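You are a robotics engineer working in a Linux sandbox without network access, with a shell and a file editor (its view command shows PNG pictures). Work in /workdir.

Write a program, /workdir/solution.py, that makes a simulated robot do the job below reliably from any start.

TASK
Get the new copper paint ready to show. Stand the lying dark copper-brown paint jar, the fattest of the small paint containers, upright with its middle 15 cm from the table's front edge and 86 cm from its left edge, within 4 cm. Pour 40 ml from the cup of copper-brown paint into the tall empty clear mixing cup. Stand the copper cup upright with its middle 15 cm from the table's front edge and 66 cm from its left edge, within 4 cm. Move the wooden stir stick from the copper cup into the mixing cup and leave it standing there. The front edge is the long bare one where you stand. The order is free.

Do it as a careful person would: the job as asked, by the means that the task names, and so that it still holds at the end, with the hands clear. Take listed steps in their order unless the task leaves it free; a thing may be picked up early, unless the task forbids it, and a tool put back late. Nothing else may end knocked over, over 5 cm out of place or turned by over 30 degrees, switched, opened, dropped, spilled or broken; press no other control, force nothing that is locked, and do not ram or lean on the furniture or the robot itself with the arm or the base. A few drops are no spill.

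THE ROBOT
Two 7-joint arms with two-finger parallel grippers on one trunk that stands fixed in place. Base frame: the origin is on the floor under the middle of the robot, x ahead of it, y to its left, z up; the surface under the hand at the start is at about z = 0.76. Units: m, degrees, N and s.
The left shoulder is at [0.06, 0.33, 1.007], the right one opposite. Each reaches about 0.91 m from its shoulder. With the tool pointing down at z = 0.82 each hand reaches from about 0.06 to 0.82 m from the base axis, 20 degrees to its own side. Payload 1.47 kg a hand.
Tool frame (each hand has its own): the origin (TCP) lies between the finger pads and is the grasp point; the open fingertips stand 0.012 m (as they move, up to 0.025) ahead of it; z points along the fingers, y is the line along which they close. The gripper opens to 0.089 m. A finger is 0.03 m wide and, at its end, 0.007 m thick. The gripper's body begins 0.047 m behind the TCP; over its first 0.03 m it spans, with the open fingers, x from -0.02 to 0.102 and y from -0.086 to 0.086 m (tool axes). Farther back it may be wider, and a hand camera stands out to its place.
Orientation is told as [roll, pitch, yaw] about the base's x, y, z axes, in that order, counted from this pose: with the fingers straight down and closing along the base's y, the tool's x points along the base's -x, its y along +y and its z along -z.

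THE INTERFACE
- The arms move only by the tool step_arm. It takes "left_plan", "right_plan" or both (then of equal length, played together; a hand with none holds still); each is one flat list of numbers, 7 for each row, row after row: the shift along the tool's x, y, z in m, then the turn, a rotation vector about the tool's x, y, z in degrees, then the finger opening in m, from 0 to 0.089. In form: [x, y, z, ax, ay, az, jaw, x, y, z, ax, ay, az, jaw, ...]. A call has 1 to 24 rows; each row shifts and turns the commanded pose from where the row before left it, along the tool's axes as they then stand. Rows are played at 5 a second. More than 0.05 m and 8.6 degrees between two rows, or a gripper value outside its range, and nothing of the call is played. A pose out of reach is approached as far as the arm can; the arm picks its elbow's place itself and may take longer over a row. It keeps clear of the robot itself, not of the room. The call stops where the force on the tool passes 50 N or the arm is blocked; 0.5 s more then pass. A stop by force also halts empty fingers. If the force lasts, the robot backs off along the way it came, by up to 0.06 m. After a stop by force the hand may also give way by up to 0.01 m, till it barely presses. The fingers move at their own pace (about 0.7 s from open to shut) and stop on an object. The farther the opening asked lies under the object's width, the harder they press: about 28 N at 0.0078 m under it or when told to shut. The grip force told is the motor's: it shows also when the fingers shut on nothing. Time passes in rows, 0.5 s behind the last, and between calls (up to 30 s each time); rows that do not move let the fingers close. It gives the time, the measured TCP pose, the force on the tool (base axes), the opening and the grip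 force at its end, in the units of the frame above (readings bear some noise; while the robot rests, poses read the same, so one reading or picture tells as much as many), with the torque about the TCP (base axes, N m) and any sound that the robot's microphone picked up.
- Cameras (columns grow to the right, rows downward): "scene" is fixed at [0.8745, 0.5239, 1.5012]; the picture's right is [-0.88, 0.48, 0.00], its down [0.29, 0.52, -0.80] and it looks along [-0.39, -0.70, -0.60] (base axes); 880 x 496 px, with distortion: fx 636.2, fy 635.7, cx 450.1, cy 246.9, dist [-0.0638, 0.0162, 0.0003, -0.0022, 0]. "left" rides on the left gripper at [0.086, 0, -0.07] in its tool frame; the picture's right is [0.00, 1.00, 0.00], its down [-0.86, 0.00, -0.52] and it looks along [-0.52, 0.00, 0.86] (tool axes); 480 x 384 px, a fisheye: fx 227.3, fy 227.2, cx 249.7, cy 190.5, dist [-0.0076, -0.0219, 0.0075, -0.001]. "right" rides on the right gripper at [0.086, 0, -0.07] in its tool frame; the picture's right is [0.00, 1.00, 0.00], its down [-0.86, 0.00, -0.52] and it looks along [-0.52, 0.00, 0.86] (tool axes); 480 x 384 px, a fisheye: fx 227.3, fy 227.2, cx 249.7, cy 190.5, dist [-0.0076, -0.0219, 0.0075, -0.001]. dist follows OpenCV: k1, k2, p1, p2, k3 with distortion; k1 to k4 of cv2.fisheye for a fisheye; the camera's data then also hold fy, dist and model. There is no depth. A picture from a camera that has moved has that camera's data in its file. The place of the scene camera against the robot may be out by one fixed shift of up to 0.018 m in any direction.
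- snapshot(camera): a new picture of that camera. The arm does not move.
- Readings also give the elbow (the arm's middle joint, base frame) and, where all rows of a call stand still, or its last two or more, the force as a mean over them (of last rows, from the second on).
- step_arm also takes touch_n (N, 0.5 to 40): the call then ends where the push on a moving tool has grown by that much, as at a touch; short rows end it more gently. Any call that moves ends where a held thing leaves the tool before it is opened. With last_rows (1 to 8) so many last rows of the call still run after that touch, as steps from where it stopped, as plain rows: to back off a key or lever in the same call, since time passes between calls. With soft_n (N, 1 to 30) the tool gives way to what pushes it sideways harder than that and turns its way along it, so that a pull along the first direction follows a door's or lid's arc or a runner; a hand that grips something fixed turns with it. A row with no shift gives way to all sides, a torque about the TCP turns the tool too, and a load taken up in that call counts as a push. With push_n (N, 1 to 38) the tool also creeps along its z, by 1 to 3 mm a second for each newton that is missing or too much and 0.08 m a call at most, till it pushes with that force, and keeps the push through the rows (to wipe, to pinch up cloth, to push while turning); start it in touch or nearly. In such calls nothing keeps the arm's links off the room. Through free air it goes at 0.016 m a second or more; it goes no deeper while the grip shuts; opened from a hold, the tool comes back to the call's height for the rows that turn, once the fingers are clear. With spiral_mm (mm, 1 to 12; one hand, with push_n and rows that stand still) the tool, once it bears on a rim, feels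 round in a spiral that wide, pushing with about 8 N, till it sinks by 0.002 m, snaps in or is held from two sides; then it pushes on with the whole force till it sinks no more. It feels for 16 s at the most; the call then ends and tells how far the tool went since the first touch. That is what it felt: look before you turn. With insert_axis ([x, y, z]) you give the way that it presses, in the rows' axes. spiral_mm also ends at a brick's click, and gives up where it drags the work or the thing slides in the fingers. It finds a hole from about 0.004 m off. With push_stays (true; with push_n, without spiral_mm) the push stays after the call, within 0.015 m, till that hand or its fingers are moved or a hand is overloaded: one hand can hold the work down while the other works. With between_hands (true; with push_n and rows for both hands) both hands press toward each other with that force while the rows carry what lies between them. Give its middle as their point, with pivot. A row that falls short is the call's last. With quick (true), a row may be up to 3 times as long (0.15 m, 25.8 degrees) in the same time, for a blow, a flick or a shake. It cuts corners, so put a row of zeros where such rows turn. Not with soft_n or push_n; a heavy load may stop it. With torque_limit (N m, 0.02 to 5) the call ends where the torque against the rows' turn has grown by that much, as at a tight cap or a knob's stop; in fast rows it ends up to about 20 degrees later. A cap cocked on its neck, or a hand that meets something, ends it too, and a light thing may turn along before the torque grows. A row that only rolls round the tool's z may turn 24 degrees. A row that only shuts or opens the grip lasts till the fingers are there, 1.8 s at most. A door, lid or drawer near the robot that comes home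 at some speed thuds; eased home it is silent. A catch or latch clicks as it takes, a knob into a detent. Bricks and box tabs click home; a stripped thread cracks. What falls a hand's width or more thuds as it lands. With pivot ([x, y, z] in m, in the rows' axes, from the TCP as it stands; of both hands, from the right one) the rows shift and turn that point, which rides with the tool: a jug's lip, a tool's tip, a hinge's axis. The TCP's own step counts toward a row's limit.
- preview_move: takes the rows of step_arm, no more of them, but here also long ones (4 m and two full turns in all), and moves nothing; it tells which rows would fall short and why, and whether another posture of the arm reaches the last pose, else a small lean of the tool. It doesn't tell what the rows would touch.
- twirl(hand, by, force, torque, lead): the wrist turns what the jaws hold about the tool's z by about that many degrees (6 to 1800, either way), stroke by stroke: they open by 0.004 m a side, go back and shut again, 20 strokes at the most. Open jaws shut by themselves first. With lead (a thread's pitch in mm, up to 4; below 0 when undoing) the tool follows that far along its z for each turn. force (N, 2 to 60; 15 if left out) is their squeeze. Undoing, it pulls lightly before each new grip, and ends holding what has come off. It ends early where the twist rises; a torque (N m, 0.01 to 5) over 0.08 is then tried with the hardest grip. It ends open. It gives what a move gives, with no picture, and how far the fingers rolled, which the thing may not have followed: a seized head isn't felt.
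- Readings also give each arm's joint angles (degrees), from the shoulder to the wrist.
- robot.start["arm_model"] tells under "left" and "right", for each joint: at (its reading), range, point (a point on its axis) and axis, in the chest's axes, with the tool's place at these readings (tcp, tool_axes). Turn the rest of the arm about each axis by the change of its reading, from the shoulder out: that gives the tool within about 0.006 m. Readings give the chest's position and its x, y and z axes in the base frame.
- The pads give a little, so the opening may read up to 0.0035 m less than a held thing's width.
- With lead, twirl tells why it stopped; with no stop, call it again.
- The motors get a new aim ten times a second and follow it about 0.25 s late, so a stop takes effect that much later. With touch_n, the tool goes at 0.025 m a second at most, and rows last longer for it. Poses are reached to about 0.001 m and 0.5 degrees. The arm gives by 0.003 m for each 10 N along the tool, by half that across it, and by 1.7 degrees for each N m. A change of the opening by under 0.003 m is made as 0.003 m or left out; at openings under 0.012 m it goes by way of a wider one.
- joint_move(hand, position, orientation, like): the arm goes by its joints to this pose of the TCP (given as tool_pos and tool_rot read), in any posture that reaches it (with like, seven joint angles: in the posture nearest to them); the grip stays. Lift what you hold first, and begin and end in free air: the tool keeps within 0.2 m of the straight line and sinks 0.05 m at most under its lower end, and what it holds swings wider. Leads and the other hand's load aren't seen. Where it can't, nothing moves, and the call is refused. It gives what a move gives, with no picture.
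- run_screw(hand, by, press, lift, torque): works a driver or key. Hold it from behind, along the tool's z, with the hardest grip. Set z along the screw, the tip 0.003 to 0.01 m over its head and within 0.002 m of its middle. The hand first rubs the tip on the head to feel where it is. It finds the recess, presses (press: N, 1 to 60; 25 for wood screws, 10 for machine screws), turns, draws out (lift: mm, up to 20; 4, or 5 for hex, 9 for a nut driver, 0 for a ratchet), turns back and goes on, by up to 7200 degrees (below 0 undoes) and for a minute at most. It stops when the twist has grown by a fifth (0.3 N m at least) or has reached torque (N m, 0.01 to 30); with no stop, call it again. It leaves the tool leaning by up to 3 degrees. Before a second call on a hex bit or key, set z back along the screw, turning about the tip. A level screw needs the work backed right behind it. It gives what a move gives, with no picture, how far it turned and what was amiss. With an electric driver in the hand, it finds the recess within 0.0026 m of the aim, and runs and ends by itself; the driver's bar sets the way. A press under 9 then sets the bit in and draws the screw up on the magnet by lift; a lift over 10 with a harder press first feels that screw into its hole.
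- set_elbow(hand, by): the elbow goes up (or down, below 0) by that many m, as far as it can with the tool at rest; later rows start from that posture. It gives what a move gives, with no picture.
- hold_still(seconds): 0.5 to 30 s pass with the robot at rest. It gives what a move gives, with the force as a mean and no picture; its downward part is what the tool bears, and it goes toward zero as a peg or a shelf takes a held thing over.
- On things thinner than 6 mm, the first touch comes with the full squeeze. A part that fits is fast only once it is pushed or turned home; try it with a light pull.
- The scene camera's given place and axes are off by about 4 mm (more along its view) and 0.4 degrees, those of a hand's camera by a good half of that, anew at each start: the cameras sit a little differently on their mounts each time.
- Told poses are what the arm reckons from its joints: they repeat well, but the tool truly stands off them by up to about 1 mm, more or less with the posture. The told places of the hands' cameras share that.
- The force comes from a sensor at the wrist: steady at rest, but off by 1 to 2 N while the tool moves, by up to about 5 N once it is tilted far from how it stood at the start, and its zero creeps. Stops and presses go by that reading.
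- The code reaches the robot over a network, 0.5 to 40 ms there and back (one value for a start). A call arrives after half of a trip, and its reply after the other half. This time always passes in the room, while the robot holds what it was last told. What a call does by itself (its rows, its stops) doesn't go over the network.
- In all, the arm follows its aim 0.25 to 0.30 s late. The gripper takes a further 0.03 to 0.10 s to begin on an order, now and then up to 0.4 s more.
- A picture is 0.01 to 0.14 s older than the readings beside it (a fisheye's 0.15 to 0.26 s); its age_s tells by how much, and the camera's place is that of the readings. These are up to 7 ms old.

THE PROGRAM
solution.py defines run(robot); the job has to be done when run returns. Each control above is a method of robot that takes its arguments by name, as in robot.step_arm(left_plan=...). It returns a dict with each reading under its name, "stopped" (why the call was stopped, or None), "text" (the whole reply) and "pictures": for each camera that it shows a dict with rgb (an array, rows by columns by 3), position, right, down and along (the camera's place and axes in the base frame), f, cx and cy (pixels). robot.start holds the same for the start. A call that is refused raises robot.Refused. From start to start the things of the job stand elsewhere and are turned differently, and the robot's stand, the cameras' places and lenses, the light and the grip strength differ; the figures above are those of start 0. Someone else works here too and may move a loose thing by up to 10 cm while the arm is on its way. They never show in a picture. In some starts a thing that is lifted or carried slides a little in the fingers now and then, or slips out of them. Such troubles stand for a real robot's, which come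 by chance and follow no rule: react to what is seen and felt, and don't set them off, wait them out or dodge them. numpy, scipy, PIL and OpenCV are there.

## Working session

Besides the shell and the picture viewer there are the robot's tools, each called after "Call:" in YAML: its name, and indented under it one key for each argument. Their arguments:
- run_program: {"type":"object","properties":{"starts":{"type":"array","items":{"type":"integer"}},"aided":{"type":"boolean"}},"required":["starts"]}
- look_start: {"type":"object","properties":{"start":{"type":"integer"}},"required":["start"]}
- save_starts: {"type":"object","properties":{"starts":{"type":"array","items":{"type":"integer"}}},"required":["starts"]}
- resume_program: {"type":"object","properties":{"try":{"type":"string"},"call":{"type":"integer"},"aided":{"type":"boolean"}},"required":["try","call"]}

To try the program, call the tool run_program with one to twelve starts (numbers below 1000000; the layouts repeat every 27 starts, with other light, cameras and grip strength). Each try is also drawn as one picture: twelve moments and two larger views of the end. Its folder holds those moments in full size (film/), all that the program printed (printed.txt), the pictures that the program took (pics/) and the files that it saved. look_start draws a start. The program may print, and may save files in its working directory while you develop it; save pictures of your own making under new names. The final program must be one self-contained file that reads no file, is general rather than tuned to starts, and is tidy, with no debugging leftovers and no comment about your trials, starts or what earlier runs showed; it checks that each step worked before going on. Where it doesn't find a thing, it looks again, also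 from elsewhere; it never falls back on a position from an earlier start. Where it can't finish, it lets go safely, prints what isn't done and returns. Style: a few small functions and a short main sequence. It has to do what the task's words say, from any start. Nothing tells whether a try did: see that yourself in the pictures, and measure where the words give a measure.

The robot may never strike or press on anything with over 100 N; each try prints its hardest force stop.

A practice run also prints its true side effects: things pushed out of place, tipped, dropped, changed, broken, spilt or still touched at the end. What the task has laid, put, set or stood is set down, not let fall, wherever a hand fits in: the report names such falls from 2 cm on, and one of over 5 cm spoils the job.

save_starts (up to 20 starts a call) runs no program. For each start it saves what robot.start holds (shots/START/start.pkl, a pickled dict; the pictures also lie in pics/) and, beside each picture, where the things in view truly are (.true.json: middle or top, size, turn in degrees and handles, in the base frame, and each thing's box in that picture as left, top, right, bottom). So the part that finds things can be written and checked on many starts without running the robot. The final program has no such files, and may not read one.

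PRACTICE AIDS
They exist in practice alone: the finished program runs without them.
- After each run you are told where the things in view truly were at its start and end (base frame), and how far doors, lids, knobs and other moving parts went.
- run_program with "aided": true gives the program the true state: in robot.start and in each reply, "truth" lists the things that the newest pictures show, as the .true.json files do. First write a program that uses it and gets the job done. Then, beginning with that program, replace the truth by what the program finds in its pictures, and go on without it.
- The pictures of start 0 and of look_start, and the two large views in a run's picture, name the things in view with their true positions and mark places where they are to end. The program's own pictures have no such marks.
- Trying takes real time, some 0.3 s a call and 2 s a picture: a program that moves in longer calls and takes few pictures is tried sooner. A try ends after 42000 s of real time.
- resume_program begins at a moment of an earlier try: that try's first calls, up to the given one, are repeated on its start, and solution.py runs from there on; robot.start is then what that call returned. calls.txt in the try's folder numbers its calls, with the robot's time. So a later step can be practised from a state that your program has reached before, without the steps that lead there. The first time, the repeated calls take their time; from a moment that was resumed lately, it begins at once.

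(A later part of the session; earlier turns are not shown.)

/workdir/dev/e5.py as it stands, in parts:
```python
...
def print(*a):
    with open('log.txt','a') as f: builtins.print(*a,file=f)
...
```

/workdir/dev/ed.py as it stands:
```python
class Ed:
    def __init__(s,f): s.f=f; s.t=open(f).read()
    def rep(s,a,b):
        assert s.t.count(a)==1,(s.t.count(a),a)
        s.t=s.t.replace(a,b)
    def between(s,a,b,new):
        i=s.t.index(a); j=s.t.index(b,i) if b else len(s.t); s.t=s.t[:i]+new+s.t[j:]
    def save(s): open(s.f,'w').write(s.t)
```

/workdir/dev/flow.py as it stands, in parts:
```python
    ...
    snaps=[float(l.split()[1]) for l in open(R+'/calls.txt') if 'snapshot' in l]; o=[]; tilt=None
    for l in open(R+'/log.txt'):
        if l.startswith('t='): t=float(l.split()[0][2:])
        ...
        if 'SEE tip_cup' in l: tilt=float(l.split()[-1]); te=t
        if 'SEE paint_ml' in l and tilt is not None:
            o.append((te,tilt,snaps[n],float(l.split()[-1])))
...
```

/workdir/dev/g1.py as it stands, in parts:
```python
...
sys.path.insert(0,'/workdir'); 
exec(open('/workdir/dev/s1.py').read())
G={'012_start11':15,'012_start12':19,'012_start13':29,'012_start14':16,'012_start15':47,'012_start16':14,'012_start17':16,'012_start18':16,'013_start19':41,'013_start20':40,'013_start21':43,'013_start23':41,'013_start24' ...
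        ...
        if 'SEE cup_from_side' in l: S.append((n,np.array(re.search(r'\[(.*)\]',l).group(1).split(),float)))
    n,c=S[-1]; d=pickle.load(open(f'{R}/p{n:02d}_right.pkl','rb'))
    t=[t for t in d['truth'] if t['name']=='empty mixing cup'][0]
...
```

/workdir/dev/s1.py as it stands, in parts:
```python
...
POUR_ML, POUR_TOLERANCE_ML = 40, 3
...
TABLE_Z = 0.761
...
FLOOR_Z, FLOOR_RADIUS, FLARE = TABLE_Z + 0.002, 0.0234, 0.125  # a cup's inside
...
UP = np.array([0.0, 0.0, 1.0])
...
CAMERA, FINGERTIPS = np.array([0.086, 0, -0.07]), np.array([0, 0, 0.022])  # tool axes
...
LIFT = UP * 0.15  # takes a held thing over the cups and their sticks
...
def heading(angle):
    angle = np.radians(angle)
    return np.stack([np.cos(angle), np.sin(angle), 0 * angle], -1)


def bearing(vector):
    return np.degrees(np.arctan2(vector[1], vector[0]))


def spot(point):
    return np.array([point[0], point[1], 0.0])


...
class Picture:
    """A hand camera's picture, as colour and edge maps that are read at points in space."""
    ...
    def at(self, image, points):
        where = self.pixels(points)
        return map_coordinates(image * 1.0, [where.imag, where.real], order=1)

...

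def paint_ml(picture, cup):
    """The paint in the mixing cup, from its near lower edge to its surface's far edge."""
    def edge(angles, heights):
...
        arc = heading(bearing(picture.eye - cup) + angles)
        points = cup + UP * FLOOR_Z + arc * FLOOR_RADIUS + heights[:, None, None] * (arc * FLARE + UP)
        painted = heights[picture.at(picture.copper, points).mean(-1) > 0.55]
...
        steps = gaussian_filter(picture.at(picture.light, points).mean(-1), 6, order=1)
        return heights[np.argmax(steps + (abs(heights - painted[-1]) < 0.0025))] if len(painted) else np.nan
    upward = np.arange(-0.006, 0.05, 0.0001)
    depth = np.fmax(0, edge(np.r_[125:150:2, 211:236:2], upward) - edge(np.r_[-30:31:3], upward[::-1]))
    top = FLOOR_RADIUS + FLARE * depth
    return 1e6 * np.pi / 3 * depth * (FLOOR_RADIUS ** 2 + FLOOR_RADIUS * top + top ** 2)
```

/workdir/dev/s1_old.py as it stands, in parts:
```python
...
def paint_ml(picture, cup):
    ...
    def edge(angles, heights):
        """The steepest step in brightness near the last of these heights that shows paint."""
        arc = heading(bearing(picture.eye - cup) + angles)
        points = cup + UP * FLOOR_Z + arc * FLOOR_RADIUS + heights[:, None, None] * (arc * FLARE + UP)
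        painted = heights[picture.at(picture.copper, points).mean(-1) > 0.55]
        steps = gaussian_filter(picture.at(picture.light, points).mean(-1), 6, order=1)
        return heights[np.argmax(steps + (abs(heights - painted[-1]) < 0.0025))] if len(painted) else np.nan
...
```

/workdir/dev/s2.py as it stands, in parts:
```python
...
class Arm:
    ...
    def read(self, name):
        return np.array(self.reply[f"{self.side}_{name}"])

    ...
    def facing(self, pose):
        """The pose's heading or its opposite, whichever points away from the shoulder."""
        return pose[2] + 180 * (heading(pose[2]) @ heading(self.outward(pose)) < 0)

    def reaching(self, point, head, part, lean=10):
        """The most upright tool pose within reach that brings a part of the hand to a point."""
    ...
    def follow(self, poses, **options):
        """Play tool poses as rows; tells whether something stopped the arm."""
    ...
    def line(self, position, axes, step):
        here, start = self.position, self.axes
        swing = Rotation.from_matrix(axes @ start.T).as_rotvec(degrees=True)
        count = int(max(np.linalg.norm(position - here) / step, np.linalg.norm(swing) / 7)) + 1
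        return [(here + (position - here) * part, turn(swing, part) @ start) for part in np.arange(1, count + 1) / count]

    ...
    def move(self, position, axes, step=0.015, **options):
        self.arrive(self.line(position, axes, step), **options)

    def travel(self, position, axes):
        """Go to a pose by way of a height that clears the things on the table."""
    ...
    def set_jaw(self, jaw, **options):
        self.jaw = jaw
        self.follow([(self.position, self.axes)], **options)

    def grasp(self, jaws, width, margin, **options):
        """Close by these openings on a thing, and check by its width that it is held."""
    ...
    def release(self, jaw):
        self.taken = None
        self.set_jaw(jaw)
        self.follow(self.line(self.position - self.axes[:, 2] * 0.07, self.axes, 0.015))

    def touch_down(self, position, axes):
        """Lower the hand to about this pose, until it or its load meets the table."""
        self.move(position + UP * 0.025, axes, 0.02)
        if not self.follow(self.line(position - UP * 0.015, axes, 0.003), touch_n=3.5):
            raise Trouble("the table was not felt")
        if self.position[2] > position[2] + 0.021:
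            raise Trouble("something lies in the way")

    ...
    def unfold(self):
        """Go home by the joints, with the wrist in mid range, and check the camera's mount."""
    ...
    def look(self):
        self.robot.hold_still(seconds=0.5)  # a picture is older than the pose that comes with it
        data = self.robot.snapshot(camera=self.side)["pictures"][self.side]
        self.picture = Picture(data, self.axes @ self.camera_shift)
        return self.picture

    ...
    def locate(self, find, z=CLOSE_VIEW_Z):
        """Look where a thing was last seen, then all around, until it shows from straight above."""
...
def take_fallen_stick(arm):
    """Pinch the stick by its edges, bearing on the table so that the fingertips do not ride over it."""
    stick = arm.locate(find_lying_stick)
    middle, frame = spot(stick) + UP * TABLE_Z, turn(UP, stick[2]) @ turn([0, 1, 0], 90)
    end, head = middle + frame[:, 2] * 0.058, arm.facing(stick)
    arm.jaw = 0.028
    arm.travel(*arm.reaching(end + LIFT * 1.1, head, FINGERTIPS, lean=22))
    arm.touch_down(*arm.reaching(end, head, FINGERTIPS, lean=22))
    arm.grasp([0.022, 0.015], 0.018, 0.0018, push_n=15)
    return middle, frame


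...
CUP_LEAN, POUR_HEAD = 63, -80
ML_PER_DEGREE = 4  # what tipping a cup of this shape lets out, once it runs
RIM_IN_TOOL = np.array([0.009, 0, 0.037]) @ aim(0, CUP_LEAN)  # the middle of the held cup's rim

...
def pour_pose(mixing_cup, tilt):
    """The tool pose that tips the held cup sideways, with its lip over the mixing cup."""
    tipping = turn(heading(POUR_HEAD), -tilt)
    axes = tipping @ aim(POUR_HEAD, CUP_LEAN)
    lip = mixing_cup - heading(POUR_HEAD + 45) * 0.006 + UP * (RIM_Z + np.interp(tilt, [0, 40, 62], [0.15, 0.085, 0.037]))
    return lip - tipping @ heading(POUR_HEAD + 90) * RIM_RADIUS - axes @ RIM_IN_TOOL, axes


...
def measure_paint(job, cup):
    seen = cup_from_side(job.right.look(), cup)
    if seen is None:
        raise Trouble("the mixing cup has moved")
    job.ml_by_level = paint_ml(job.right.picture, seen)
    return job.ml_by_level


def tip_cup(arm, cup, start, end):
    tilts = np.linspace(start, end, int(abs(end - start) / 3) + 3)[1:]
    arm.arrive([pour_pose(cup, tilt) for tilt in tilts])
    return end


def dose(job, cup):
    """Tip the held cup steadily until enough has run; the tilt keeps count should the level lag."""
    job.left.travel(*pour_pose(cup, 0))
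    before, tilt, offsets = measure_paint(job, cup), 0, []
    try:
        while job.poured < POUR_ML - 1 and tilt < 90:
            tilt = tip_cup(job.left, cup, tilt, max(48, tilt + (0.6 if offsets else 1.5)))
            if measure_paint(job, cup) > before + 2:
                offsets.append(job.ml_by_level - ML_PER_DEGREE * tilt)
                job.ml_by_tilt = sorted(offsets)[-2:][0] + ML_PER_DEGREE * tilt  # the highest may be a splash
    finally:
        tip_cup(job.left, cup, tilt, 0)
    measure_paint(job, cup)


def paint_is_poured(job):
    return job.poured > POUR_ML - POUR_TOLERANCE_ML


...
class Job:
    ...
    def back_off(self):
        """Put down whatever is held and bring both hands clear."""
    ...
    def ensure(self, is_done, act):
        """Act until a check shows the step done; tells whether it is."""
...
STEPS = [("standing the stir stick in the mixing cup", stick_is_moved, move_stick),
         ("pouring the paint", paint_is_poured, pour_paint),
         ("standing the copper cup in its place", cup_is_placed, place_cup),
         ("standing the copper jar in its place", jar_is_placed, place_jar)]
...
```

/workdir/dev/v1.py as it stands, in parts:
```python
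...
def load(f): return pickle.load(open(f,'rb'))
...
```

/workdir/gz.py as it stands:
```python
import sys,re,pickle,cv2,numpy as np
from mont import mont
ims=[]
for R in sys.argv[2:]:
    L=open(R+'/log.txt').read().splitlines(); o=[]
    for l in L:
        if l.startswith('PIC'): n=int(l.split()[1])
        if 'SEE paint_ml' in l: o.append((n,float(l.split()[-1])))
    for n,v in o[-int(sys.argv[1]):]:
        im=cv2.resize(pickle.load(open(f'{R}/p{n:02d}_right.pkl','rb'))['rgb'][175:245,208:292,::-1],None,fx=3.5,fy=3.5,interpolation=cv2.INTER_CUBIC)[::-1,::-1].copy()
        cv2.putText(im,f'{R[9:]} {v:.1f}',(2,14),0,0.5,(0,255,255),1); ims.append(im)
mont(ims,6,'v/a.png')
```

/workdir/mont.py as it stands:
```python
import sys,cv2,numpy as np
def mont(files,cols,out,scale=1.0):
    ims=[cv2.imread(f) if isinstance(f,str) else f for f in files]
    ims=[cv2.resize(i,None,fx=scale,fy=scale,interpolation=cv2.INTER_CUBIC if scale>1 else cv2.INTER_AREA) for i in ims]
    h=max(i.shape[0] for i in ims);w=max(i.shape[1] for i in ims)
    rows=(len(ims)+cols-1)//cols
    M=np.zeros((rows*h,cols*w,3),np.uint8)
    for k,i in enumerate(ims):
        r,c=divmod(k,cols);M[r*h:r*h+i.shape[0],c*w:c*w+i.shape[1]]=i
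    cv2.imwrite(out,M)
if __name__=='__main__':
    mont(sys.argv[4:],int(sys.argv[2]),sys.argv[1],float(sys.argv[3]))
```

View /workdir/v/a.png

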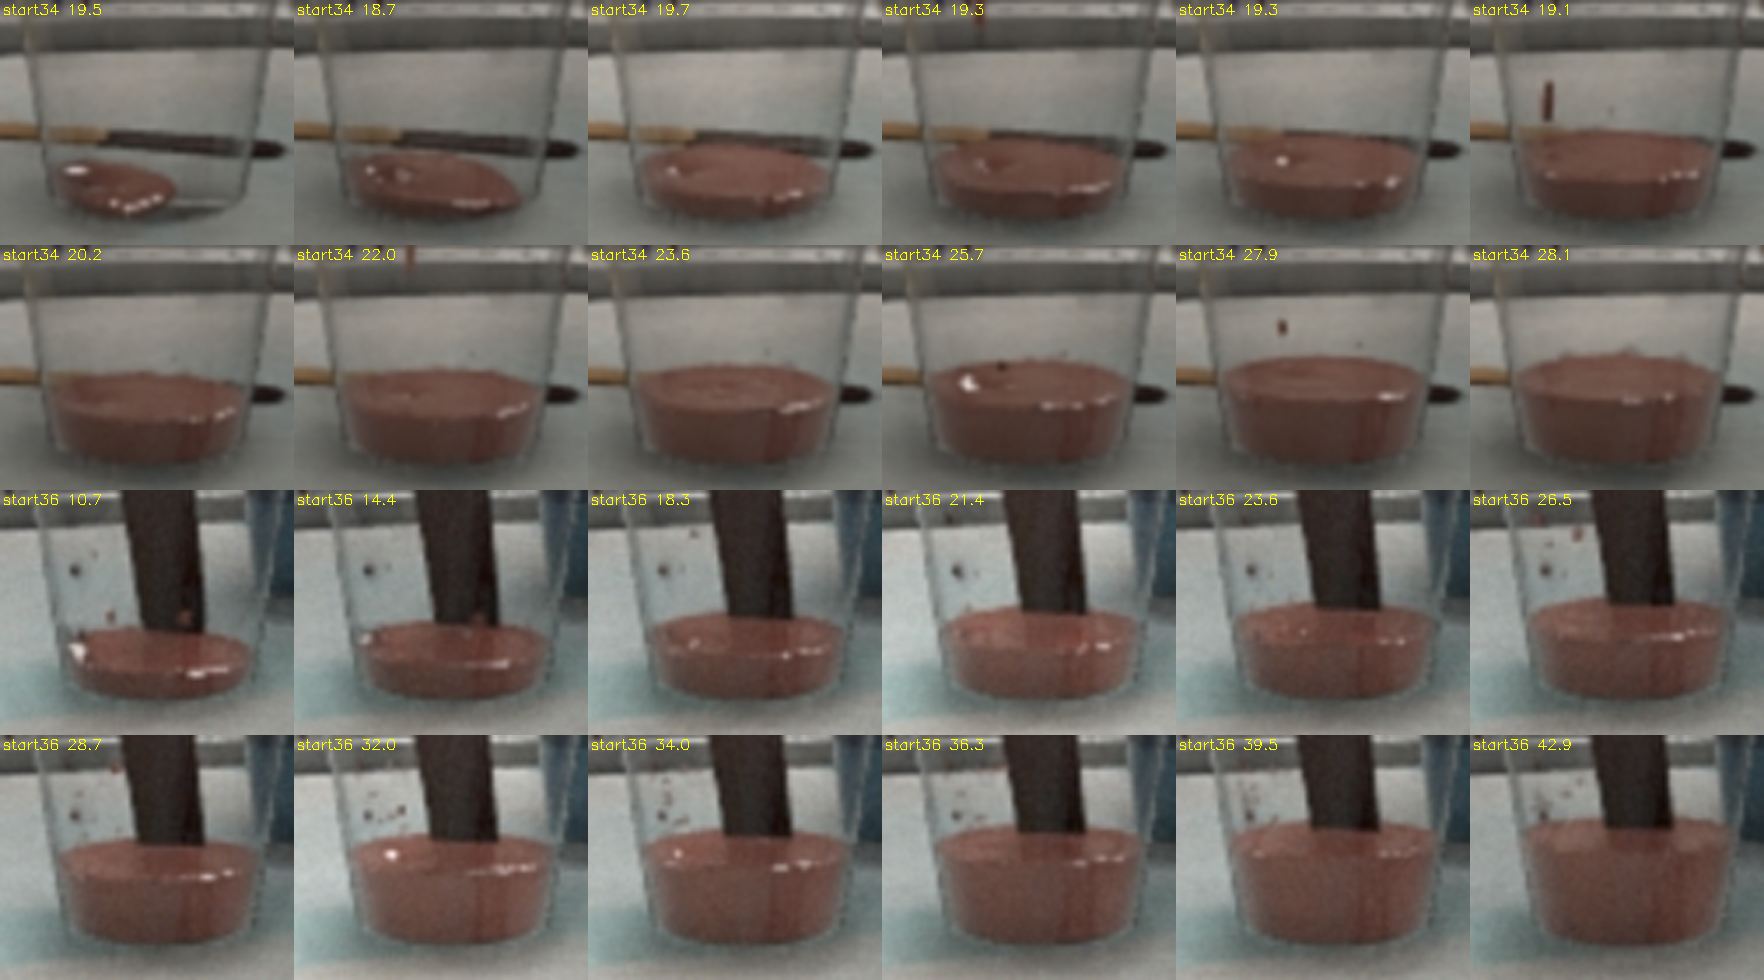

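```bash
cd /workdir && cp dev/s1.py dev/s1_old.py && python - <<'E'
import sys; sys.path.insert(0,'dev')
from ed import Ed
e=Ed('dev/s1.py')
e.rep('''"""The steepest step in brightness near the last of these heights that shows paint."""''','''"""The steepest step in brightness near the end of the longest stretch of paint along these heights."""''')
e.rep('''        steps = gaussian_filter(picture.at(picture.light, points)''','''        painted = max(np.split(painted, np.flatnonzero(abs(np.diff(painted)) > 0.002) + 1), key=len)
        steps = gaussian_filter(picture.at(picture.light, points)''')
e.save()
E
cat > dev/g2.py <<'E'
import glob,pickle,re,numpy as np
from multiprocessing import Pool
A,B={},{}
exec(open('dev/s1_old.py').read(),A); exec(open('dev/s1.py').read(),B)
def one(R):
    out=[]
    for l in open(R+'/log.txt'):
        if l.startswith('PIC'): n=int(l.split()[1])
        if 'SEE cup_from_side [' in l: cup=np.array([float(v) for v in l[l.index('[')+1:l.index(']')].split()])
        if 'SEE paint_ml' in l and float(l.split()[-1])>0:
            d=pickle.load(open(f'{R}/p{n:02d}_right.pkl','rb')); p=B['Picture'](d,d['shift'])
            out.append((n,A['paint_ml'](p,cup),B['paint_ml'](p,cup)))
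    return R,out
tot=0
for R,o in map(one,sorted(glob.glob('runs/01[458]_*')+glob.glob('runs/021_*'))):
    tot+=len(o); bad=[(n,round(a,1),round(b,1)) for n,a,b in o if abs(a-b)>0.3]
    if bad: print(R,[tuple(map(float,b)) for b in bad])
print(tot)
E
python - < dev/g2.py
```

```text
464
```

```bash
cd /workdir && cat > dev/g3.py <<'E'
import pickle,numpy as np
exec(open('dev/s1.py').read())
for R,ns in(('runs/021_start34',(35,36,37,38,41)),('runs/018_start27',None),('runs/021_start36',None)):
  for l in open(R+'/log.txt'):
    if l.startswith('PIC'): n=int(l.split()[1])
    if 'SEE cup_from_side [' in l: cup=np.array([float(v) for v in l[l.index('[')+1:l.index(']')].split()])
    if 'SEE paint_ml' in l and float(l.split()[-1])>0 and (ns is None or n in ns):
        d=pickle.load(open(f'{R}/p{n:02d}_right.pkl','rb')); p=Picture(d,d['shift'])
        h=np.arange(-0.006,0.03,0.0005); arc=heading(bearing(p.eye-cup)+np.r_[125:150:2,211:236:2])
        pts=cup+UP*FLOOR_Z+arc*FLOOR_RADIUS+h[:,None,None]*(arc*FLARE+UP)
        print(n,''.join(str(int(v*9.9)) for v in p.at(p.copper,pts).mean(-1)),round(paint_ml(p,cup),1))
  print()
E
python - < dev/g3.py; python gz.py 12 runs/018_start27 runs/021_start29
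```

```text
35 444444444444444444444443112344578998654432100000000000000000000000000000 19.5
36 999999999999999987776555557888888997544432100000000000000000000000000000 18.7
37 999999999999999999999999999999999997544432100000000000000000000000000000 19.5
38 999999999999999999999999999999999998654442100000000000000000000000000000 19.1
41 999999999999999999999999999999999999999642100000000000000000000000000000 20.1

34 999999999999887766554444410000000000000000000000000000000000000000000000 3.1
35 999999999999999999999999987531000000000000000000000000000000000000000000 13.1
36 999999999999999999999999999999753100000000000000000000000000000000000000 16.6
37 999999999999999999999999999999999862000000000000000000000000000000000000 19.3
38 999999999999999999999999999999999999620000000000000000000000000000000000 21.2
39 999999999999999999999999999999999999999631000000000000000000000000000000 22.6
40 999999999999999999999999999999999999999999864320000000000000000000000000 33.2
41 999999999999999999999999999999999999999999999874100000000000000000000000 35.7
42 999999999999999999999999999999999999999999999999742000000000000000000000 36.1
43 999999999999999999999999999999999999999999999999975420000000000000000000 36.3
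44 999999999999999999999999999999999999999999999999997300000000000000000000 34.2

30 999999999999999999999999754100000000000000000000000000000000000000000000 10.7
31 999999999999999999999999999997300000000000000000000000000000000000000000 14.4
32 999999999999999999999999999999999851000000000000000000000000000000000000 18.3
33 999999999999999999999999999999999999962000000000000000000000000000000000 21.4
34 999999999999999999999999999999999999999620000000000000000000000000000000 23.6
35 999999999999999999999999999999999999999999620000000000000000000000000000 26.3
36 999999999999999999999999999999999999999999998400000000000000000000000000 28.7
37 999999999999999999999999999999999999999999999997200000000000000000000000 32.0
38 999999999999999999999999999999999999999999999999972000000000000000000000 34.0
39 999999999999999999999999999999999999999999999999999862000000000000000000 36.3
40 999999999999999999999999999999999999999999999999999999620000000000000000 39.5
41 999999999999999999999999999999999999999999999999999999997410000000000000 42.9
```

View /workdir/v/a.png

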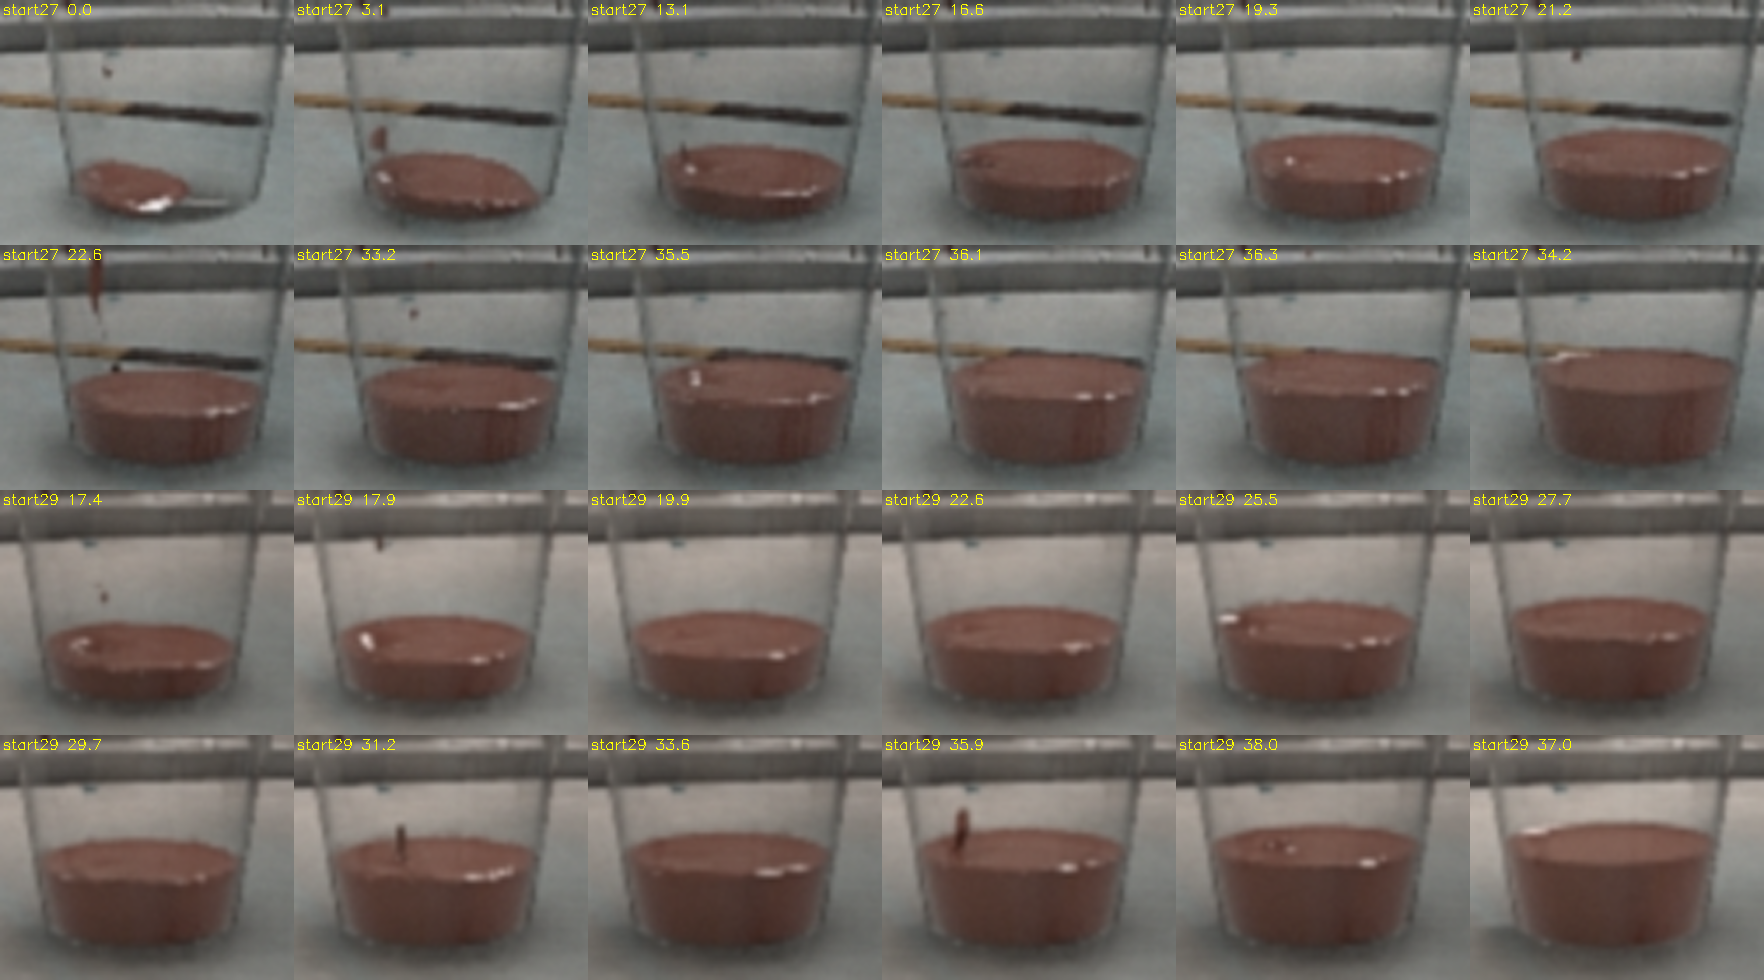

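```bash
cd /workdir && mv dev/s1_old.py dev/s1.py && python - <<'E'
import sys; sys.path.insert(0,'dev')
from ed import Ed
e=Ed('dev/s2.py')
e.between('def dose(job, cup):','def paint_is_poured','''def dose(job, cup):
    """Tip the held cup step by step until enough has run; the steps keep count where the level is unclear."""
    job.left.travel(*pour_pose(cup, 0))
    before, tilt, running = measure_paint(job, cup), 0, False
    try:
        while job.poured < POUR_ML - AFTERFLOW_ML and tilt < 90:
            tilt = tip_cup(job.left, cup, tilt, max(48, tilt + (POUR_STEP if running else 1.5)))
            last, level = job.ml_by_level, measure_paint(job, cup)
            running = running or level > before + 2
            if running:
                job.ml_by_tilt = level if 1.5 < level - last < 5 else job.ml_by_tilt + ML_PER_STEP
    finally:
        tip_cup(job.left, cup, tilt, 0)
    measure_paint(job, cup)


''')
e.rep('''ML_PER_DEGREE = 4  # what tipping a cup of this shape lets out, once it runs
''','''POUR_STEP, ML_PER_STEP = 0.6, 2.4  # a step in tilt, and what it lets out of a cup of this shape
AFTERFLOW_ML = 1.5  # what still runs while the cup is tipped back
''')
e.rep('''        self.follow([(self.position, self.axes)], **options)''','''        self.follow([(self.position, self.axes)] * 4, **options)''')
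e.rep('''arm.grasp([0.022, 0.015], 0.018, 0.0018, push_n=15)''','''arm.grasp([0.028, 0.015], 0.018, 0.0018, push_n=15)''')
e.rep('''        self.move(position + UP * 0.025, axes, 0.02)
''','''        self.move(position + UP * 0.025, axes, 0.02, touch_n=8)
''')
e.save()
E
python - <<'E'
import glob,re
for R in sorted(glob.glob('runs/018_*')+glob.glob('runs/021_*')):
    v=[float(l.split()[-1]) for l in open(R+'/log.txt') if 'SEE paint_ml' in l]
    v=[0]+[x for x in v if x>0]; t=0; o=[]
    for a,b in zip(v,v[1:-1]):
        t=b if 1.5<b-a<5 else t+2.4
        o.append(f'{b:.1f}'+(f'({t:.1f})' if t!=b else '')+('*' if max(b,t)>=38.5 else ''))
    print(R[5:],' '.join(o),'=>',round(v[-1],1))
E
```

```text
018_start10 2.4 11.9(4.8) 14.9 18.3 21.0 22.8 25.3 28.3 30.6 33.2 35.3 37.8 39.5* => 42.5
018_start2 1.9 12.7(4.3) 17.2 20.8 23.0 25.5 27.3 29.5 32.0 34.2 36.7 38.2(39.1)* => 40.1
018_start22 11.6(2.4) 15.1 17.6 20.8 24.1 27.1 29.3 31.6 35.7 36.3(38.1) 38.2 => 40.5
018_start27 3.1 13.1(5.5) 16.6 19.3 21.2 22.6(23.6) 33.2(26.0) 35.5 36.1(37.9) 36.3(40.3)* => 34.2
018_start28 10.8(2.4) 16.4(4.8) 19.3 22.0 24.3 27.5 29.9 32.0 34.7 36.7 38.8* => 39.7
018_start29 7.2(2.4) 14.5(4.8) 17.8 20.8 23.6 25.9 28.1 30.3 32.0 35.3 36.5(37.7) 38.0(40.1)* => 37.8
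018_start30  => 0
018_start31 12.5(2.4) 13.8(4.8) 18.1 20.4 23.6 26.1 28.5 30.8 34.9 36.7 39.3* => 42.3
018_start33 11.2(2.4) 17.2(4.8) 21.2 19.1(23.6) 22.2 25.1 27.7 30.6 33.2 34.9 36.3(37.3) 39.3* => 40.8
018_start35 11.4(2.4) 16.6(4.8) 19.7 22.6 25.5 27.9 30.3 32.4 35.9 37.2(38.3) 40.5* => 42.7
018_start37 10.5(2.4) 15.9(4.8) 19.1 22.2 25.5 27.3 29.3 32.6 34.2 36.7 38.4 => 40.5
018_start7 5.6(2.4) 12.9(4.8) 16.0 18.9 20.8 23.4 27.3 28.1(29.7) 32.0 32.8(34.4) 35.3 38.6* => 40.8
021_start27 13.6(2.4) 17.6 20.2 23.0 32.6(25.4) 35.1 34.9(37.5) 36.1(39.9)* => 35.9
021_start29 9.9(2.4) 17.4(4.8) 17.9(7.2) 19.9 22.6 25.5 27.7 29.7 31.2(32.1) 33.6 35.9 38.0 => 37.0
021_start30 9.2(2.4) 13.8 17.6 21.8 23.6 26.1 28.5 31.2 32.6(33.6) 34.7 36.5 38.8* => 41.8
021_start31 14.4(2.4) 18.1 20.1 23.0 26.1 28.9 31.0 33.8 36.1 38.4 40.3* => 40.8
021_start32 5.1(2.4) 13.4(4.8) 16.2 18.5 21.4 24.3 27.1 29.7 32.8 34.9 38.2 39.3(40.6)* => 41.4
021_start33 6.3(2.4) 11.4(4.8) 16.8(7.2) 22.2(9.6) 20.8(12.0) 27.3(14.4) 25.5(16.8) 27.7 30.1 33.0 34.5(35.4) 36.7 => 39.1
021_start34 19.5(2.4) 18.7(4.8) 19.7(7.2) 19.3(9.6) 19.3(12.0) 19.1(14.4) 20.2(16.8) 22.0 23.6 25.7 27.9 => 28.1
021_start36 10.7(2.4) 14.4 18.3 21.4 23.6 26.5 28.7 32.0 34.0 36.3 39.5* => 42.9
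```

```bash
cd /workdir && grep -c 'AFTERFLOW_ML\|\* 4, \*\*options\|touch_n=8' dev/s2.py && cat > dev/x1.py <<'E'

def run(robot):
    job=Job(robot); job.left.unfold(); print(job.ensure(*STEPS[0][1:])); job.back_off()
E
cat dev/s1.py dev/s2.py dev/dbg.py dev/x1.py > solution.py; for s in 29 34 31 32; do echo $s $(sed -n 34,42p runs/021_start$s/calls.txt | cut -d' ' -f1,2,4 | tr '\n' ';') $(grep -A1 'STAGED drop' runs/021_start$s/log.txt | tail -1 | cut -c1-8); done
```

```text
4
29 34 40.2 step_arm;35 41.0 step_arm;36 43.6 step_arm;37 46.6 step_arm;38 47.6 hold_still;39 47.6 snapshot;40 49.9 step_arm;41 51.0 hold_still;42 51.0 snapshot; t=41.0 l
34 34 42.1 step_arm;35 45.3 step_arm;36 48.2 step_arm;37 49.3 hold_still;38 49.3 snapshot;39 51.6 step_arm;40 52.6 hold_still;41 52.7 snapshot;42 54.4 step_arm; t=42.1 l
31 34 46.4 step_arm;35 47.2 step_arm;36 52.1 step_arm;37 54.5 step_arm;38 55.5 hold_still;39 55.5 snapshot;40 57.1 step_arm;41 58.1 hold_still;42 58.1 snapshot; t=47.2 l
32 34 41.8 step_arm;35 42.5 step_arm;36 45.4 step_arm;37 48.1 step_arm;38 49.1 hold_still;39 49.1 snapshot;40 50.7 step_arm;41 51.7 hold_still;42 51.7 snapshot; t=42.5 l
```

Call:
resume_program:
  try: "018_start27"
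  call: 47
  aided: true

```text
start 27: the program ran to its end; ended at 194 s after 88 calls; force stops 0; side effects: stick copper was dropped, not set down; picture: runs/022_start27/film.png
truly, at the start (base frame, m): copper paint jar middle [0.792, -0.192, 0.787], turned -88.0 degrees; bare table front top [0.317, -0.2, 0.76], turned -90.0 degrees; copper paint cup middle [0.669, 0.055, 0.806], turned -90.0 degrees; empty mixing cup middle [0.542, -0.07, 0.806], turned 97.0 degrees; copper stir stick middle [0.666, 0.074, 0.831], turned -169.0 degrees; cup pour top [0.542, -0.07, 0.766], turned 97.0 degrees; berry stir stick middle [0.673, -0.219, 0.831], turned -171.0 degrees; violet stir stick middle [0.683, -0.126, 0.831], turned 161.0 degrees; gold stir stick middle [0.681, -0.311, 0.831], turned -173.0 degrees; berry paint cup middle [0.676, -0.239, 0.806], turned -90.0 degrees; violet paint cup middle [0.676, -0.144, 0.806], turned -90.0 degrees; teal stir stick middle [0.673, -0.026, 0.831], turned 176.0 degrees; teal paint cup middle [0.671, -0.046, 0.806], turned -90.0 degrees; gold paint cup middle [0.683, -0.33, 0.806], turned -90.0 degrees; white stir stick middle [0.673, -0.447, 0.825], turned -103.0 degrees; small riser cup middle [0.57, 0.35, 0.788], turned -90.0 degrees
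truly, at the end (base frame, m): copper paint jar middle [0.792, -0.192, 0.787], turned -88.0 degrees; bare table front top [0.317, -0.2, 0.76], turned -90.0 degrees; copper paint cup middle [0.669, 0.057, 0.806], turned -90.0 degrees; empty mixing cup middle [0.542, -0.07, 0.806], turned 97.0 degrees; copper stir stick middle [0.549, 0.048, 0.763], turned -129.0 degrees; cup pour top [0.542, -0.07, 0.766], turned 97.0 degrees; small riser cup middle [0.57, 0.35, 0.788], turned -90.0 degrees; blank canvas middle [0.655, 0.435, 0.819], turned -90.0 degrees; white stir stick middle [0.673, -0.447, 0.825], turned -103.0 degrees; small riser cup middle [0.57, 0.52, 0.788], turned -90.0 degrees; measuring jug middle [0.697, -0.465, 0.822], turned 133.0 degrees; drip tray middle [0.655, 0.435, 0.773], turned -90.0 degrees; kitchen scale middle [0.575, -0.7, 0.771], turned -90.0 degrees; gold stir stick middle [0.681, -0.311, 0.831], turned -173.0 degrees; kitchen scale tare button middle [0.489, -0.755, 0.781], slid to -0.0 (shut 0.0, open 0.002); gold paint cup middle [0.683, -0.33, 0.806], turned -90.0 degrees
truly, parts that move: kitchen scale tare button slides from 0 (shut) to 2 (open) mm: -0 at the start, -0 to -0 on the way, -0 at the end; teal bottle lid turns from 0 (shut) to 150 (open) degrees: 0 at the start, 0 to 0 on the way, 0 at the end
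move_stick: the fingers did not close on the thing
move_stick: the fingers did not close on the thing
move_stick: the fingers did not close on the thing
move_stick: the held thing slipped out of the fingers
False
```

```bash
cd /workdir; f(){ sed 's/  */ /g; s/follow<//; s/left //; s/the force on the tool//; s/(left hand)//' | cut -c1-175; }; grep 'set_jaw<grasp\|touch_down<take_fallen.*stopped\|follow<move_stick' runs/022_start27/log.txt | f; echo; grep 'follow<run\|touch_down.*stopped' runs/020_start27/log.txt | sed -n 21,29p | f
```

```text
t=88.9 touch_down<take_fallen_stick<move_stick [0.486 0.098 0.766] err mm [ 0.5 1.4 24.7] q [ 44. 15. -10. 140. 47. 5. -49.] F [0. 0.5 0.4] w 0.0281 0.0 stopped in row 7 :  ch
t=90.2 set_jaw<grasp<take_fallen_stick [0.486 0.099 0.791] err mm [ 1. -1.1 -0.1] q [ 44. 15. -10. 140. 47. 5. -49.] F [-6.3 3.4 13. ] w 0.0283 1.5 
t=92.5 set_jaw<grasp<take_fallen_stick [0.487 0.098 0.791] err mm [ 3. -2.7 0.1] q [ 44. 15. -10. 139. 47. 5. -49.] F [-1.1 0.6 11.5] w 0.0156 4.2 
t=119.6 touch_down<take_fallen_stick<move_stick [0.488 0.096 0.766] err mm [-0. -0.7 24.6] q [ 36. 15. -2. 140. 42. 4. -47.] F [-0.7 0.6 0.6] w 0.0276 0.1 stopped in row 8 :  
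t=120.9 set_jaw<grasp<take_fallen_stick [0.488 0.095 0.791] err mm [ 1.4 -0.1 -0.1] q [ 36. 15. -2. 140. 42. 4. -47.] F [-6.4 2.8 12.1] w 0.0283 1.6 
t=122.7 set_jaw<grasp<take_fallen_stick [0.489 0.095 0.791] err mm [ 2.7 0.1 -0.1] q [ 36. 15. -3. 140. 42. 4. -46.] F [-4.2 4. 14.4] w 0.0161 0.1 
t=149.4 touch_down<take_fallen_stick<move_stick [0.49 0.094 0.766] err mm [ 0. 0.1 24.8] q [ 28. 15. 4. 141. 31. 3. -38.] F [ 0.1 0.1 -0.1] w 0.0281 0.1 stopped in row 7 :  ch
t=150.8 set_jaw<grasp<take_fallen_stick [0.49 0.094 0.791] err mm [ 2.4 -1.3 -0.2] q [ 26. 15. 6. 140. 32. 3. -39.] F [-4.8 3.2 13.3] w 0.0283 0.8 
t=152.4 set_jaw<grasp<take_fallen_stick [0.492 0.093 0.791] err mm [ 2.7 -0.3 0.5] q [ 26. 15. 6. 140. 31. 3. -39.] F [ 0.6 0.5 -0.4] w 0.0147 0.4 stopped in row 4 : the held 
t=178.9 touch_down<take_fallen_stick<move_stick [0.492 0.094 0.766] err mm [-0. -0.1 24.7] q [ 17. 15. 13. 142. 17. 2. -28.] F [-0.6 0.5 0.9] w 0.0276 0.0 stopped in row 8 :  
t=180.2 set_jaw<grasp<take_fallen_stick [0.492 0.094 0.791] err mm [ 2.1 -1. -0.1] q [ 17. 15. 13. 141. 17. 2. -27.] F [-5.2 3.1 11.6] w 0.0281 1.3 
t=182.7 set_jaw<grasp<take_fallen_stick [0.494 0.093 0.791] err mm [ 2.5 -1.4 0.1] q [ 18. 16. 12. 141. 17. 2. -27.] F [-1.7 1.8 12.2] w 0.0173 0.1 
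```

```bash
cd /workdir && python - <<'E'
import sys; sys.path.insert(0,'dev')
from ed import Ed
e=Ed('dev/s2.py')
e.between('    end, head = middle + frame[:, 2] * 0.058','    return middle, frame\n\n\ndef stick_is_moved','''    end, lowest_corner = middle + frame[:, 2] * 0.05, FINGERTIPS - [0.014, 0, 0]
    position, axes = arm.reaching(end, arm.facing(stick), lowest_corner, lean=22)
    arm.jaw = 0.028
    arm.travel(position + LIFT * 1.1, axes)
    arm.touch_down(position, axes)
    arm.grasp([0.028, 0.015], 0.018, 0.0018, push_n=12, insert_axis=(-UP @ axes).tolist())
''')
e.save()
E
cat dev/s1.py dev/s2.py dev/dbg.py dev/x1.py > solution.py
```

```text
(no output)
```

Call:
resume_program:
  try: "018_start27"
  call: 47
  aided: true

```text
start 27: the program ran to its end; ended at 195 s after 85 calls; force stops 0; side effects: stick copper was dropped, not set down; picture: runs/023_start27/film.png
truly, at the start (base frame, m): copper paint jar middle [0.792, -0.192, 0.787], turned -88.0 degrees; bare table front top [0.317, -0.2, 0.76], turned -90.0 degrees; copper paint cup middle [0.669, 0.055, 0.806], turned -90.0 degrees; empty mixing cup middle [0.542, -0.07, 0.806], turned 97.0 degrees; copper stir stick middle [0.666, 0.074, 0.831], turned -169.0 degrees; cup pour top [0.542, -0.07, 0.766], turned 97.0 degrees; berry stir stick middle [0.673, -0.219, 0.831], turned -171.0 degrees; violet stir stick middle [0.683, -0.126, 0.831], turned 161.0 degrees; gold stir stick middle [0.681, -0.311, 0.831], turned -173.0 degrees; berry paint cup middle [0.676, -0.239, 0.806], turned -90.0 degrees; violet paint cup middle [0.676, -0.144, 0.806], turned -90.0 degrees; teal stir stick middle [0.673, -0.026, 0.831], turned 176.0 degrees; teal paint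 cup middle [0.671, -0.046, 0.806], turned -90.0 degrees; gold paint cup middle [0.683, -0.33, 0.806], turned -90.0 degrees; white stir stick middle [0.673, -0.447, 0.825], turned -103.0 degrees; small riser cup middle [0.57, 0.35, 0.788], turned -90.0 degrees
truly, at the end (base frame, m): copper paint jar middle [0.792, -0.192, 0.787], turned -88.0 degrees; bare table front top [0.317, -0.2, 0.76], turned -90.0 degrees; copper paint cup middle [0.669, 0.057, 0.806], turned -90.0 degrees; empty mixing cup middle [0.555, -0.074, 0.807], turned 106.0 degrees; copper stir stick middle [0.504, -0.029, 0.763], turned -107.0 degrees; cup pour top [0.555, -0.073, 0.767], turned 106.0 degrees; small riser cup middle [0.57, 0.35, 0.788], turned -90.0 degrees; blank canvas middle [0.655, 0.435, 0.819], turned -90.0 degrees; small riser cup middle [0.57, 0.52, 0.788], turned -90.0 degrees; white stir stick middle [0.673, -0.447, 0.825], turned -103.0 degrees; measuring jug middle [0.697, -0.465, 0.822], turned 133.0 degrees; drip tray middle [0.655, 0.435, 0.773], turned -90.0 degrees; kitchen scale middle [0.575, -0.7, 0.771], turned -90.0 degrees; gold stir stick middle [0.681, -0.311, 0.831], turned -173.0 degrees; kitchen scale tare button middle [0.489, -0.755, 0.781], slid to -0.0 (shut 0.0, open 0.002); gold paint cup middle [0.683, -0.33, 0.806], turned -90.0 degrees
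truly, parts that move: kitchen scale tare button slides from 0 (shut) to 2 (open) mm: -0 at the start, -0 to -0 on the way, -0 at the end; teal bottle lid turns from 0 (shut) to 150 (open) degrees: 0 at the start, 0 to 0 on the way, 0 at the end
move_stick: the held thing slipped out of the fingers
move_stick: the held thing slipped out of the fingers
move_stick: the left hand met something: stopped in row 7 (left hand): the force on the tool changed by as much as was asked; the commanded pose now lies on the row's line, as far along as the tool got
move_stick: the left hand met something: stopped in row 8 (left hand): the force on the tool changed by as much as was asked; the commanded pose now lies on the row's line, as far along as the tool got
False
```

Call:
resume_program:
  try: "021_start31"
  call: 38
  aided: true

```text
start 31: the program ran to its end; ended at 127 s after 44 calls; force stops 0; side effects: none; picture: runs/024_start31/film.png
truly, at the start (base frame, m): copper paint jar middle [0.792, -0.192, 0.787], turned -88.0 degrees; bare table front top [0.317, -0.2, 0.76], turned -90.0 degrees; copper paint cup middle [0.669, 0.055, 0.806], turned -90.0 degrees; empty mixing cup middle [0.529, -0.039, 0.806], turned 104.0 degrees; copper stir stick middle [0.666, 0.074, 0.831], turned -169.0 degrees; cup pour top [0.529, -0.039, 0.766], turned 104.0 degrees; kitchen scale tare button middle [0.489, -0.755, 0.781], slid to -0.0 (shut 0.0, open 0.002); small riser cup middle [0.57, 0.35, 0.788], turned -90.0 degrees; kitchen scale middle [0.575, -0.7, 0.771], turned -90.0 degrees; teal stir stick middle [0.673, -0.026, 0.831], turned 176.0 degrees
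truly, at the end (base frame, m): copper paint jar middle [0.792, -0.192, 0.787], turned -88.0 degrees; bare table front top [0.317, -0.2, 0.76], turned -90.0 degrees; copper paint cup middle [0.669, 0.057, 0.806], turned -90.0 degrees; empty mixing cup middle [0.529, -0.039, 0.806], turned 103.0 degrees; copper stir stick middle [0.544, -0.05, 0.83], turned 56.0 degrees; cup pour top [0.529, -0.039, 0.766], turned 103.0 degrees; small riser cup middle [0.57, 0.35, 0.788], turned -90.0 degrees; blank canvas middle [0.655, 0.435, 0.819], turned -90.0 degrees; small riser cup middle [0.57, 0.52, 0.788], turned -90.0 degrees; white stir stick middle [0.673, -0.447, 0.825], turned -103.0 degrees; measuring jug middle [0.697, -0.465, 0.822], turned 133.0 degrees; drip tray middle [0.655, 0.435, 0.773], turned -90.0 degrees; kitchen scale middle [0.575, -0.7, 0.771], turned -90.0 degrees; gold stir stick middle [0.681, -0.311, 0.831], turned -173.0 degrees; kitchen scale tare button middle [0.489, -0.755, 0.781], slid to -0.0 (shut 0.0, open 0.002); gold paint cup middle [0.683, -0.33, 0.806], turned -90.0 degrees
truly, parts that move: kitchen scale tare button slides from 0 (shut) to 2 (open) mm: -0 at the start, -0 to -0 on the way, -0 at the end; teal bottle lid turns from 0 (shut) to 150 (open) degrees: 0 at the start, 0 to 0 on the way, 0 at the end
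move_stick: the left hand fell short of [0.47 0.01 0.98]
True
```

```bash
cd /workdir && f(){ sed 's/  */ /g; s/follow<//; s/left //; s/the force on the tool//; s/(left hand)//; s/<take_fallen_stick//' | cut -c1-165; }; for r in 023_start27 024_start31; do grep 'set_jaw<grasp\|follow<move_stick\|travel<move_stick\|CHG\|release<move' runs/$r/log.txt | f; echo; done
```

```text
t=92.5 set_jaw<grasp [0.502 0.084 0.791] err mm [ 0.1 -0.3 -0.4] q [ 42. 17. -8. 136. 42. 6. -44.] F [-5. 2.4 12.7] w 0.0283 1.4 
t=94.2 set_jaw<grasp [0.502 0.084 0.791] err mm [ 1.5 -0.5 0.4] q [ 41. 17. -8. 136. 43. 5. -45.] F [-1.6 1.7 12. ] w 0.0173 16.2 
t=97.3 travel<move_stick [0.503 0.083 0.961] err mm [-0.3 -0.3 1. ] q [ 52. -6. -24. 132. 2. 32. -11.] F [ 0.3 0.3 -0.8] w 0.0173 16.5 
t=98.9 travel<move_stick [ 0.548 -0.075 1.038] err mm [-36.3 127.6 -62.3] q [ 51. -3. -22. 126. 14. 35. 14.] F [ 0.1 0.2 -0.4] w 0.0147 0.1 stopped in row 6 : the he
CHG copper stir stick [0.542, 0.052, 0.763] -> [0.469, 0.064, 0.763] -88.0 90
t=126.3 set_jaw<grasp [0.528 0.065 0.791] err mm [ 0. -0.3 -0.1] q [ 46. 22. -16. 129. -26. 12. 57.] F [-3.7 2.8 12.2] w 0.0283 0.5 
t=127.9 set_jaw<grasp [0.528 0.065 0.791] err mm [ 1.6 -1. 0.2] q [ 46. 22. -16. 129. -27. 12. 57.] F [-2.5 1.8 12.7] w 0.0173 18.6 
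t=131.8 travel<move_stick [0.529 0.064 0.961] err mm [-0.4 0.3 -0. ] q [ 44. 2. -11. 122. -18. 39. 45.] F [-0.2 0.1 -0.3] w 0.0173 18.4 
t=134.7 travel<move_stick [ 0.553 -0.079 1.05 ] err mm [-11.4 68.1 -41.8] q [118. 15. -83. 137. 1. -14. 25.] F [-0.4 0.2 -0.6] w 0.0097 0.1 stopped in row 6 : the he
CHG copper stir stick [0.469, 0.064, 0.763] -> [0.505, -0.029, 0.763] -103.0 90
CHG empty mixing cup [0.542, -0.071, 0.806] -> [0.554, -0.073, 0.807] 106.0 2

t=91.3 set_jaw<grasp [0.451 0.048 0.791] err mm [ 3.7 -1. -1.4] q [ 66. 20. -35. 131. 60. 34. -109.] F [ 0.9 0.8 10.7] w 0.0288 1.5 
t=93.1 set_jaw<grasp [0.455 0.047 0.789] err mm [1.1 0.3 1.5] q [ 66. 20. -35. 131. 60. 34. -109.] F [ 2.1 1.7 12.2] w 0.0177 17.0 
t=96.2 travel<move_stick [0.453 0.048 0.961] err mm [-0.2 -0.8 -0.1] q [ 69. -4. -40. 126. 22. 49. -76.] F [-0.3 -0.2 -0.8] w 0.0177 15.5 
t=99.6 travel<move_stick [ 0.543 -0.044 1.048] err mm [-0.7 -0. -0.8] q [157. -66. -92. 133. 14. -69. -73.] F [-2.8 1.1 -1.2] w 0.0177 15.7 
t=103.7 set_jaw<release<move_stick [ 0.545 -0.044 0.899] err mm [-0.3 -0.2 -0.8] q [ 163. -83. -112. 129. -11. -75. -69.] F [-2.6 1.2 -0.8] w 0.0245 0.0 
t=105.2 release<move_stick [ 0.489 -0.002 0.903] err mm [-0.6 0.2 -0. ] q [ 157. -82. -113. 144. -12. -83. -70.] F [-2.5 1.1 -0.6] w 0.0245 0.1 
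CHG copper stir stick [0.455, 0.104, 0.763] -> [0.544, -0.05, 0.83] 56.0 31
```

```bash
cd /workdir; cat > dev/x2.py <<'E'

def run(robot):
    job=Job(robot); a=job.left; a.unfold(); a.seen[find_lying_stick]=np.array([.54,.05,0])
    for lean,jaw,push in [(22,.015,12),(22,.0158,12),(32,.015,12),(14,.015,15),(22,.015,25),(22,.011,15),(42,.015,15)]:
      try:
        stick=a.locate(find_lying_stick)
        p,R=a.reaching(spot(stick)+UP*TABLE_Z+heading(stick[2])*0.05,a.facing(stick),FINGERTIPS-[0.014,0,0],lean=lean)
        a.jaw=0.028; a.travel(p+LIFT*1.1,R); a.touch_down(p,R)
        for j in (0.028,jaw): a.set_jaw(j,push_n=push)
        print(lean,jaw,push,'w',a.read('grip_width'),a.read('finger_force'),end=' | ')
        p=a.position; a.follow(a.line(p+UP*0.018,a.axes,0.003))
        for k in range(4):
            a.look(); t=[t for t in robot.snapshot(camera='left')['truth'] if t['name']=='copper stir stick'][0]; a.reply=robot.hold_still(seconds=4)
            print(a.read('finger_force'),t['foot_top_z'],end=' ')
        print(round(a.position[2]-p[2],4))
        a.follow(a.line(p,a.axes,0.005),touch_n=4); a.release(0.03)
      except (Trouble,robot.Refused) as e: print('T',e)
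E
cat dev/s1.py dev/s2.py dev/dbg.py dev/x2.py > solution.py
```

```text
(no output)
```

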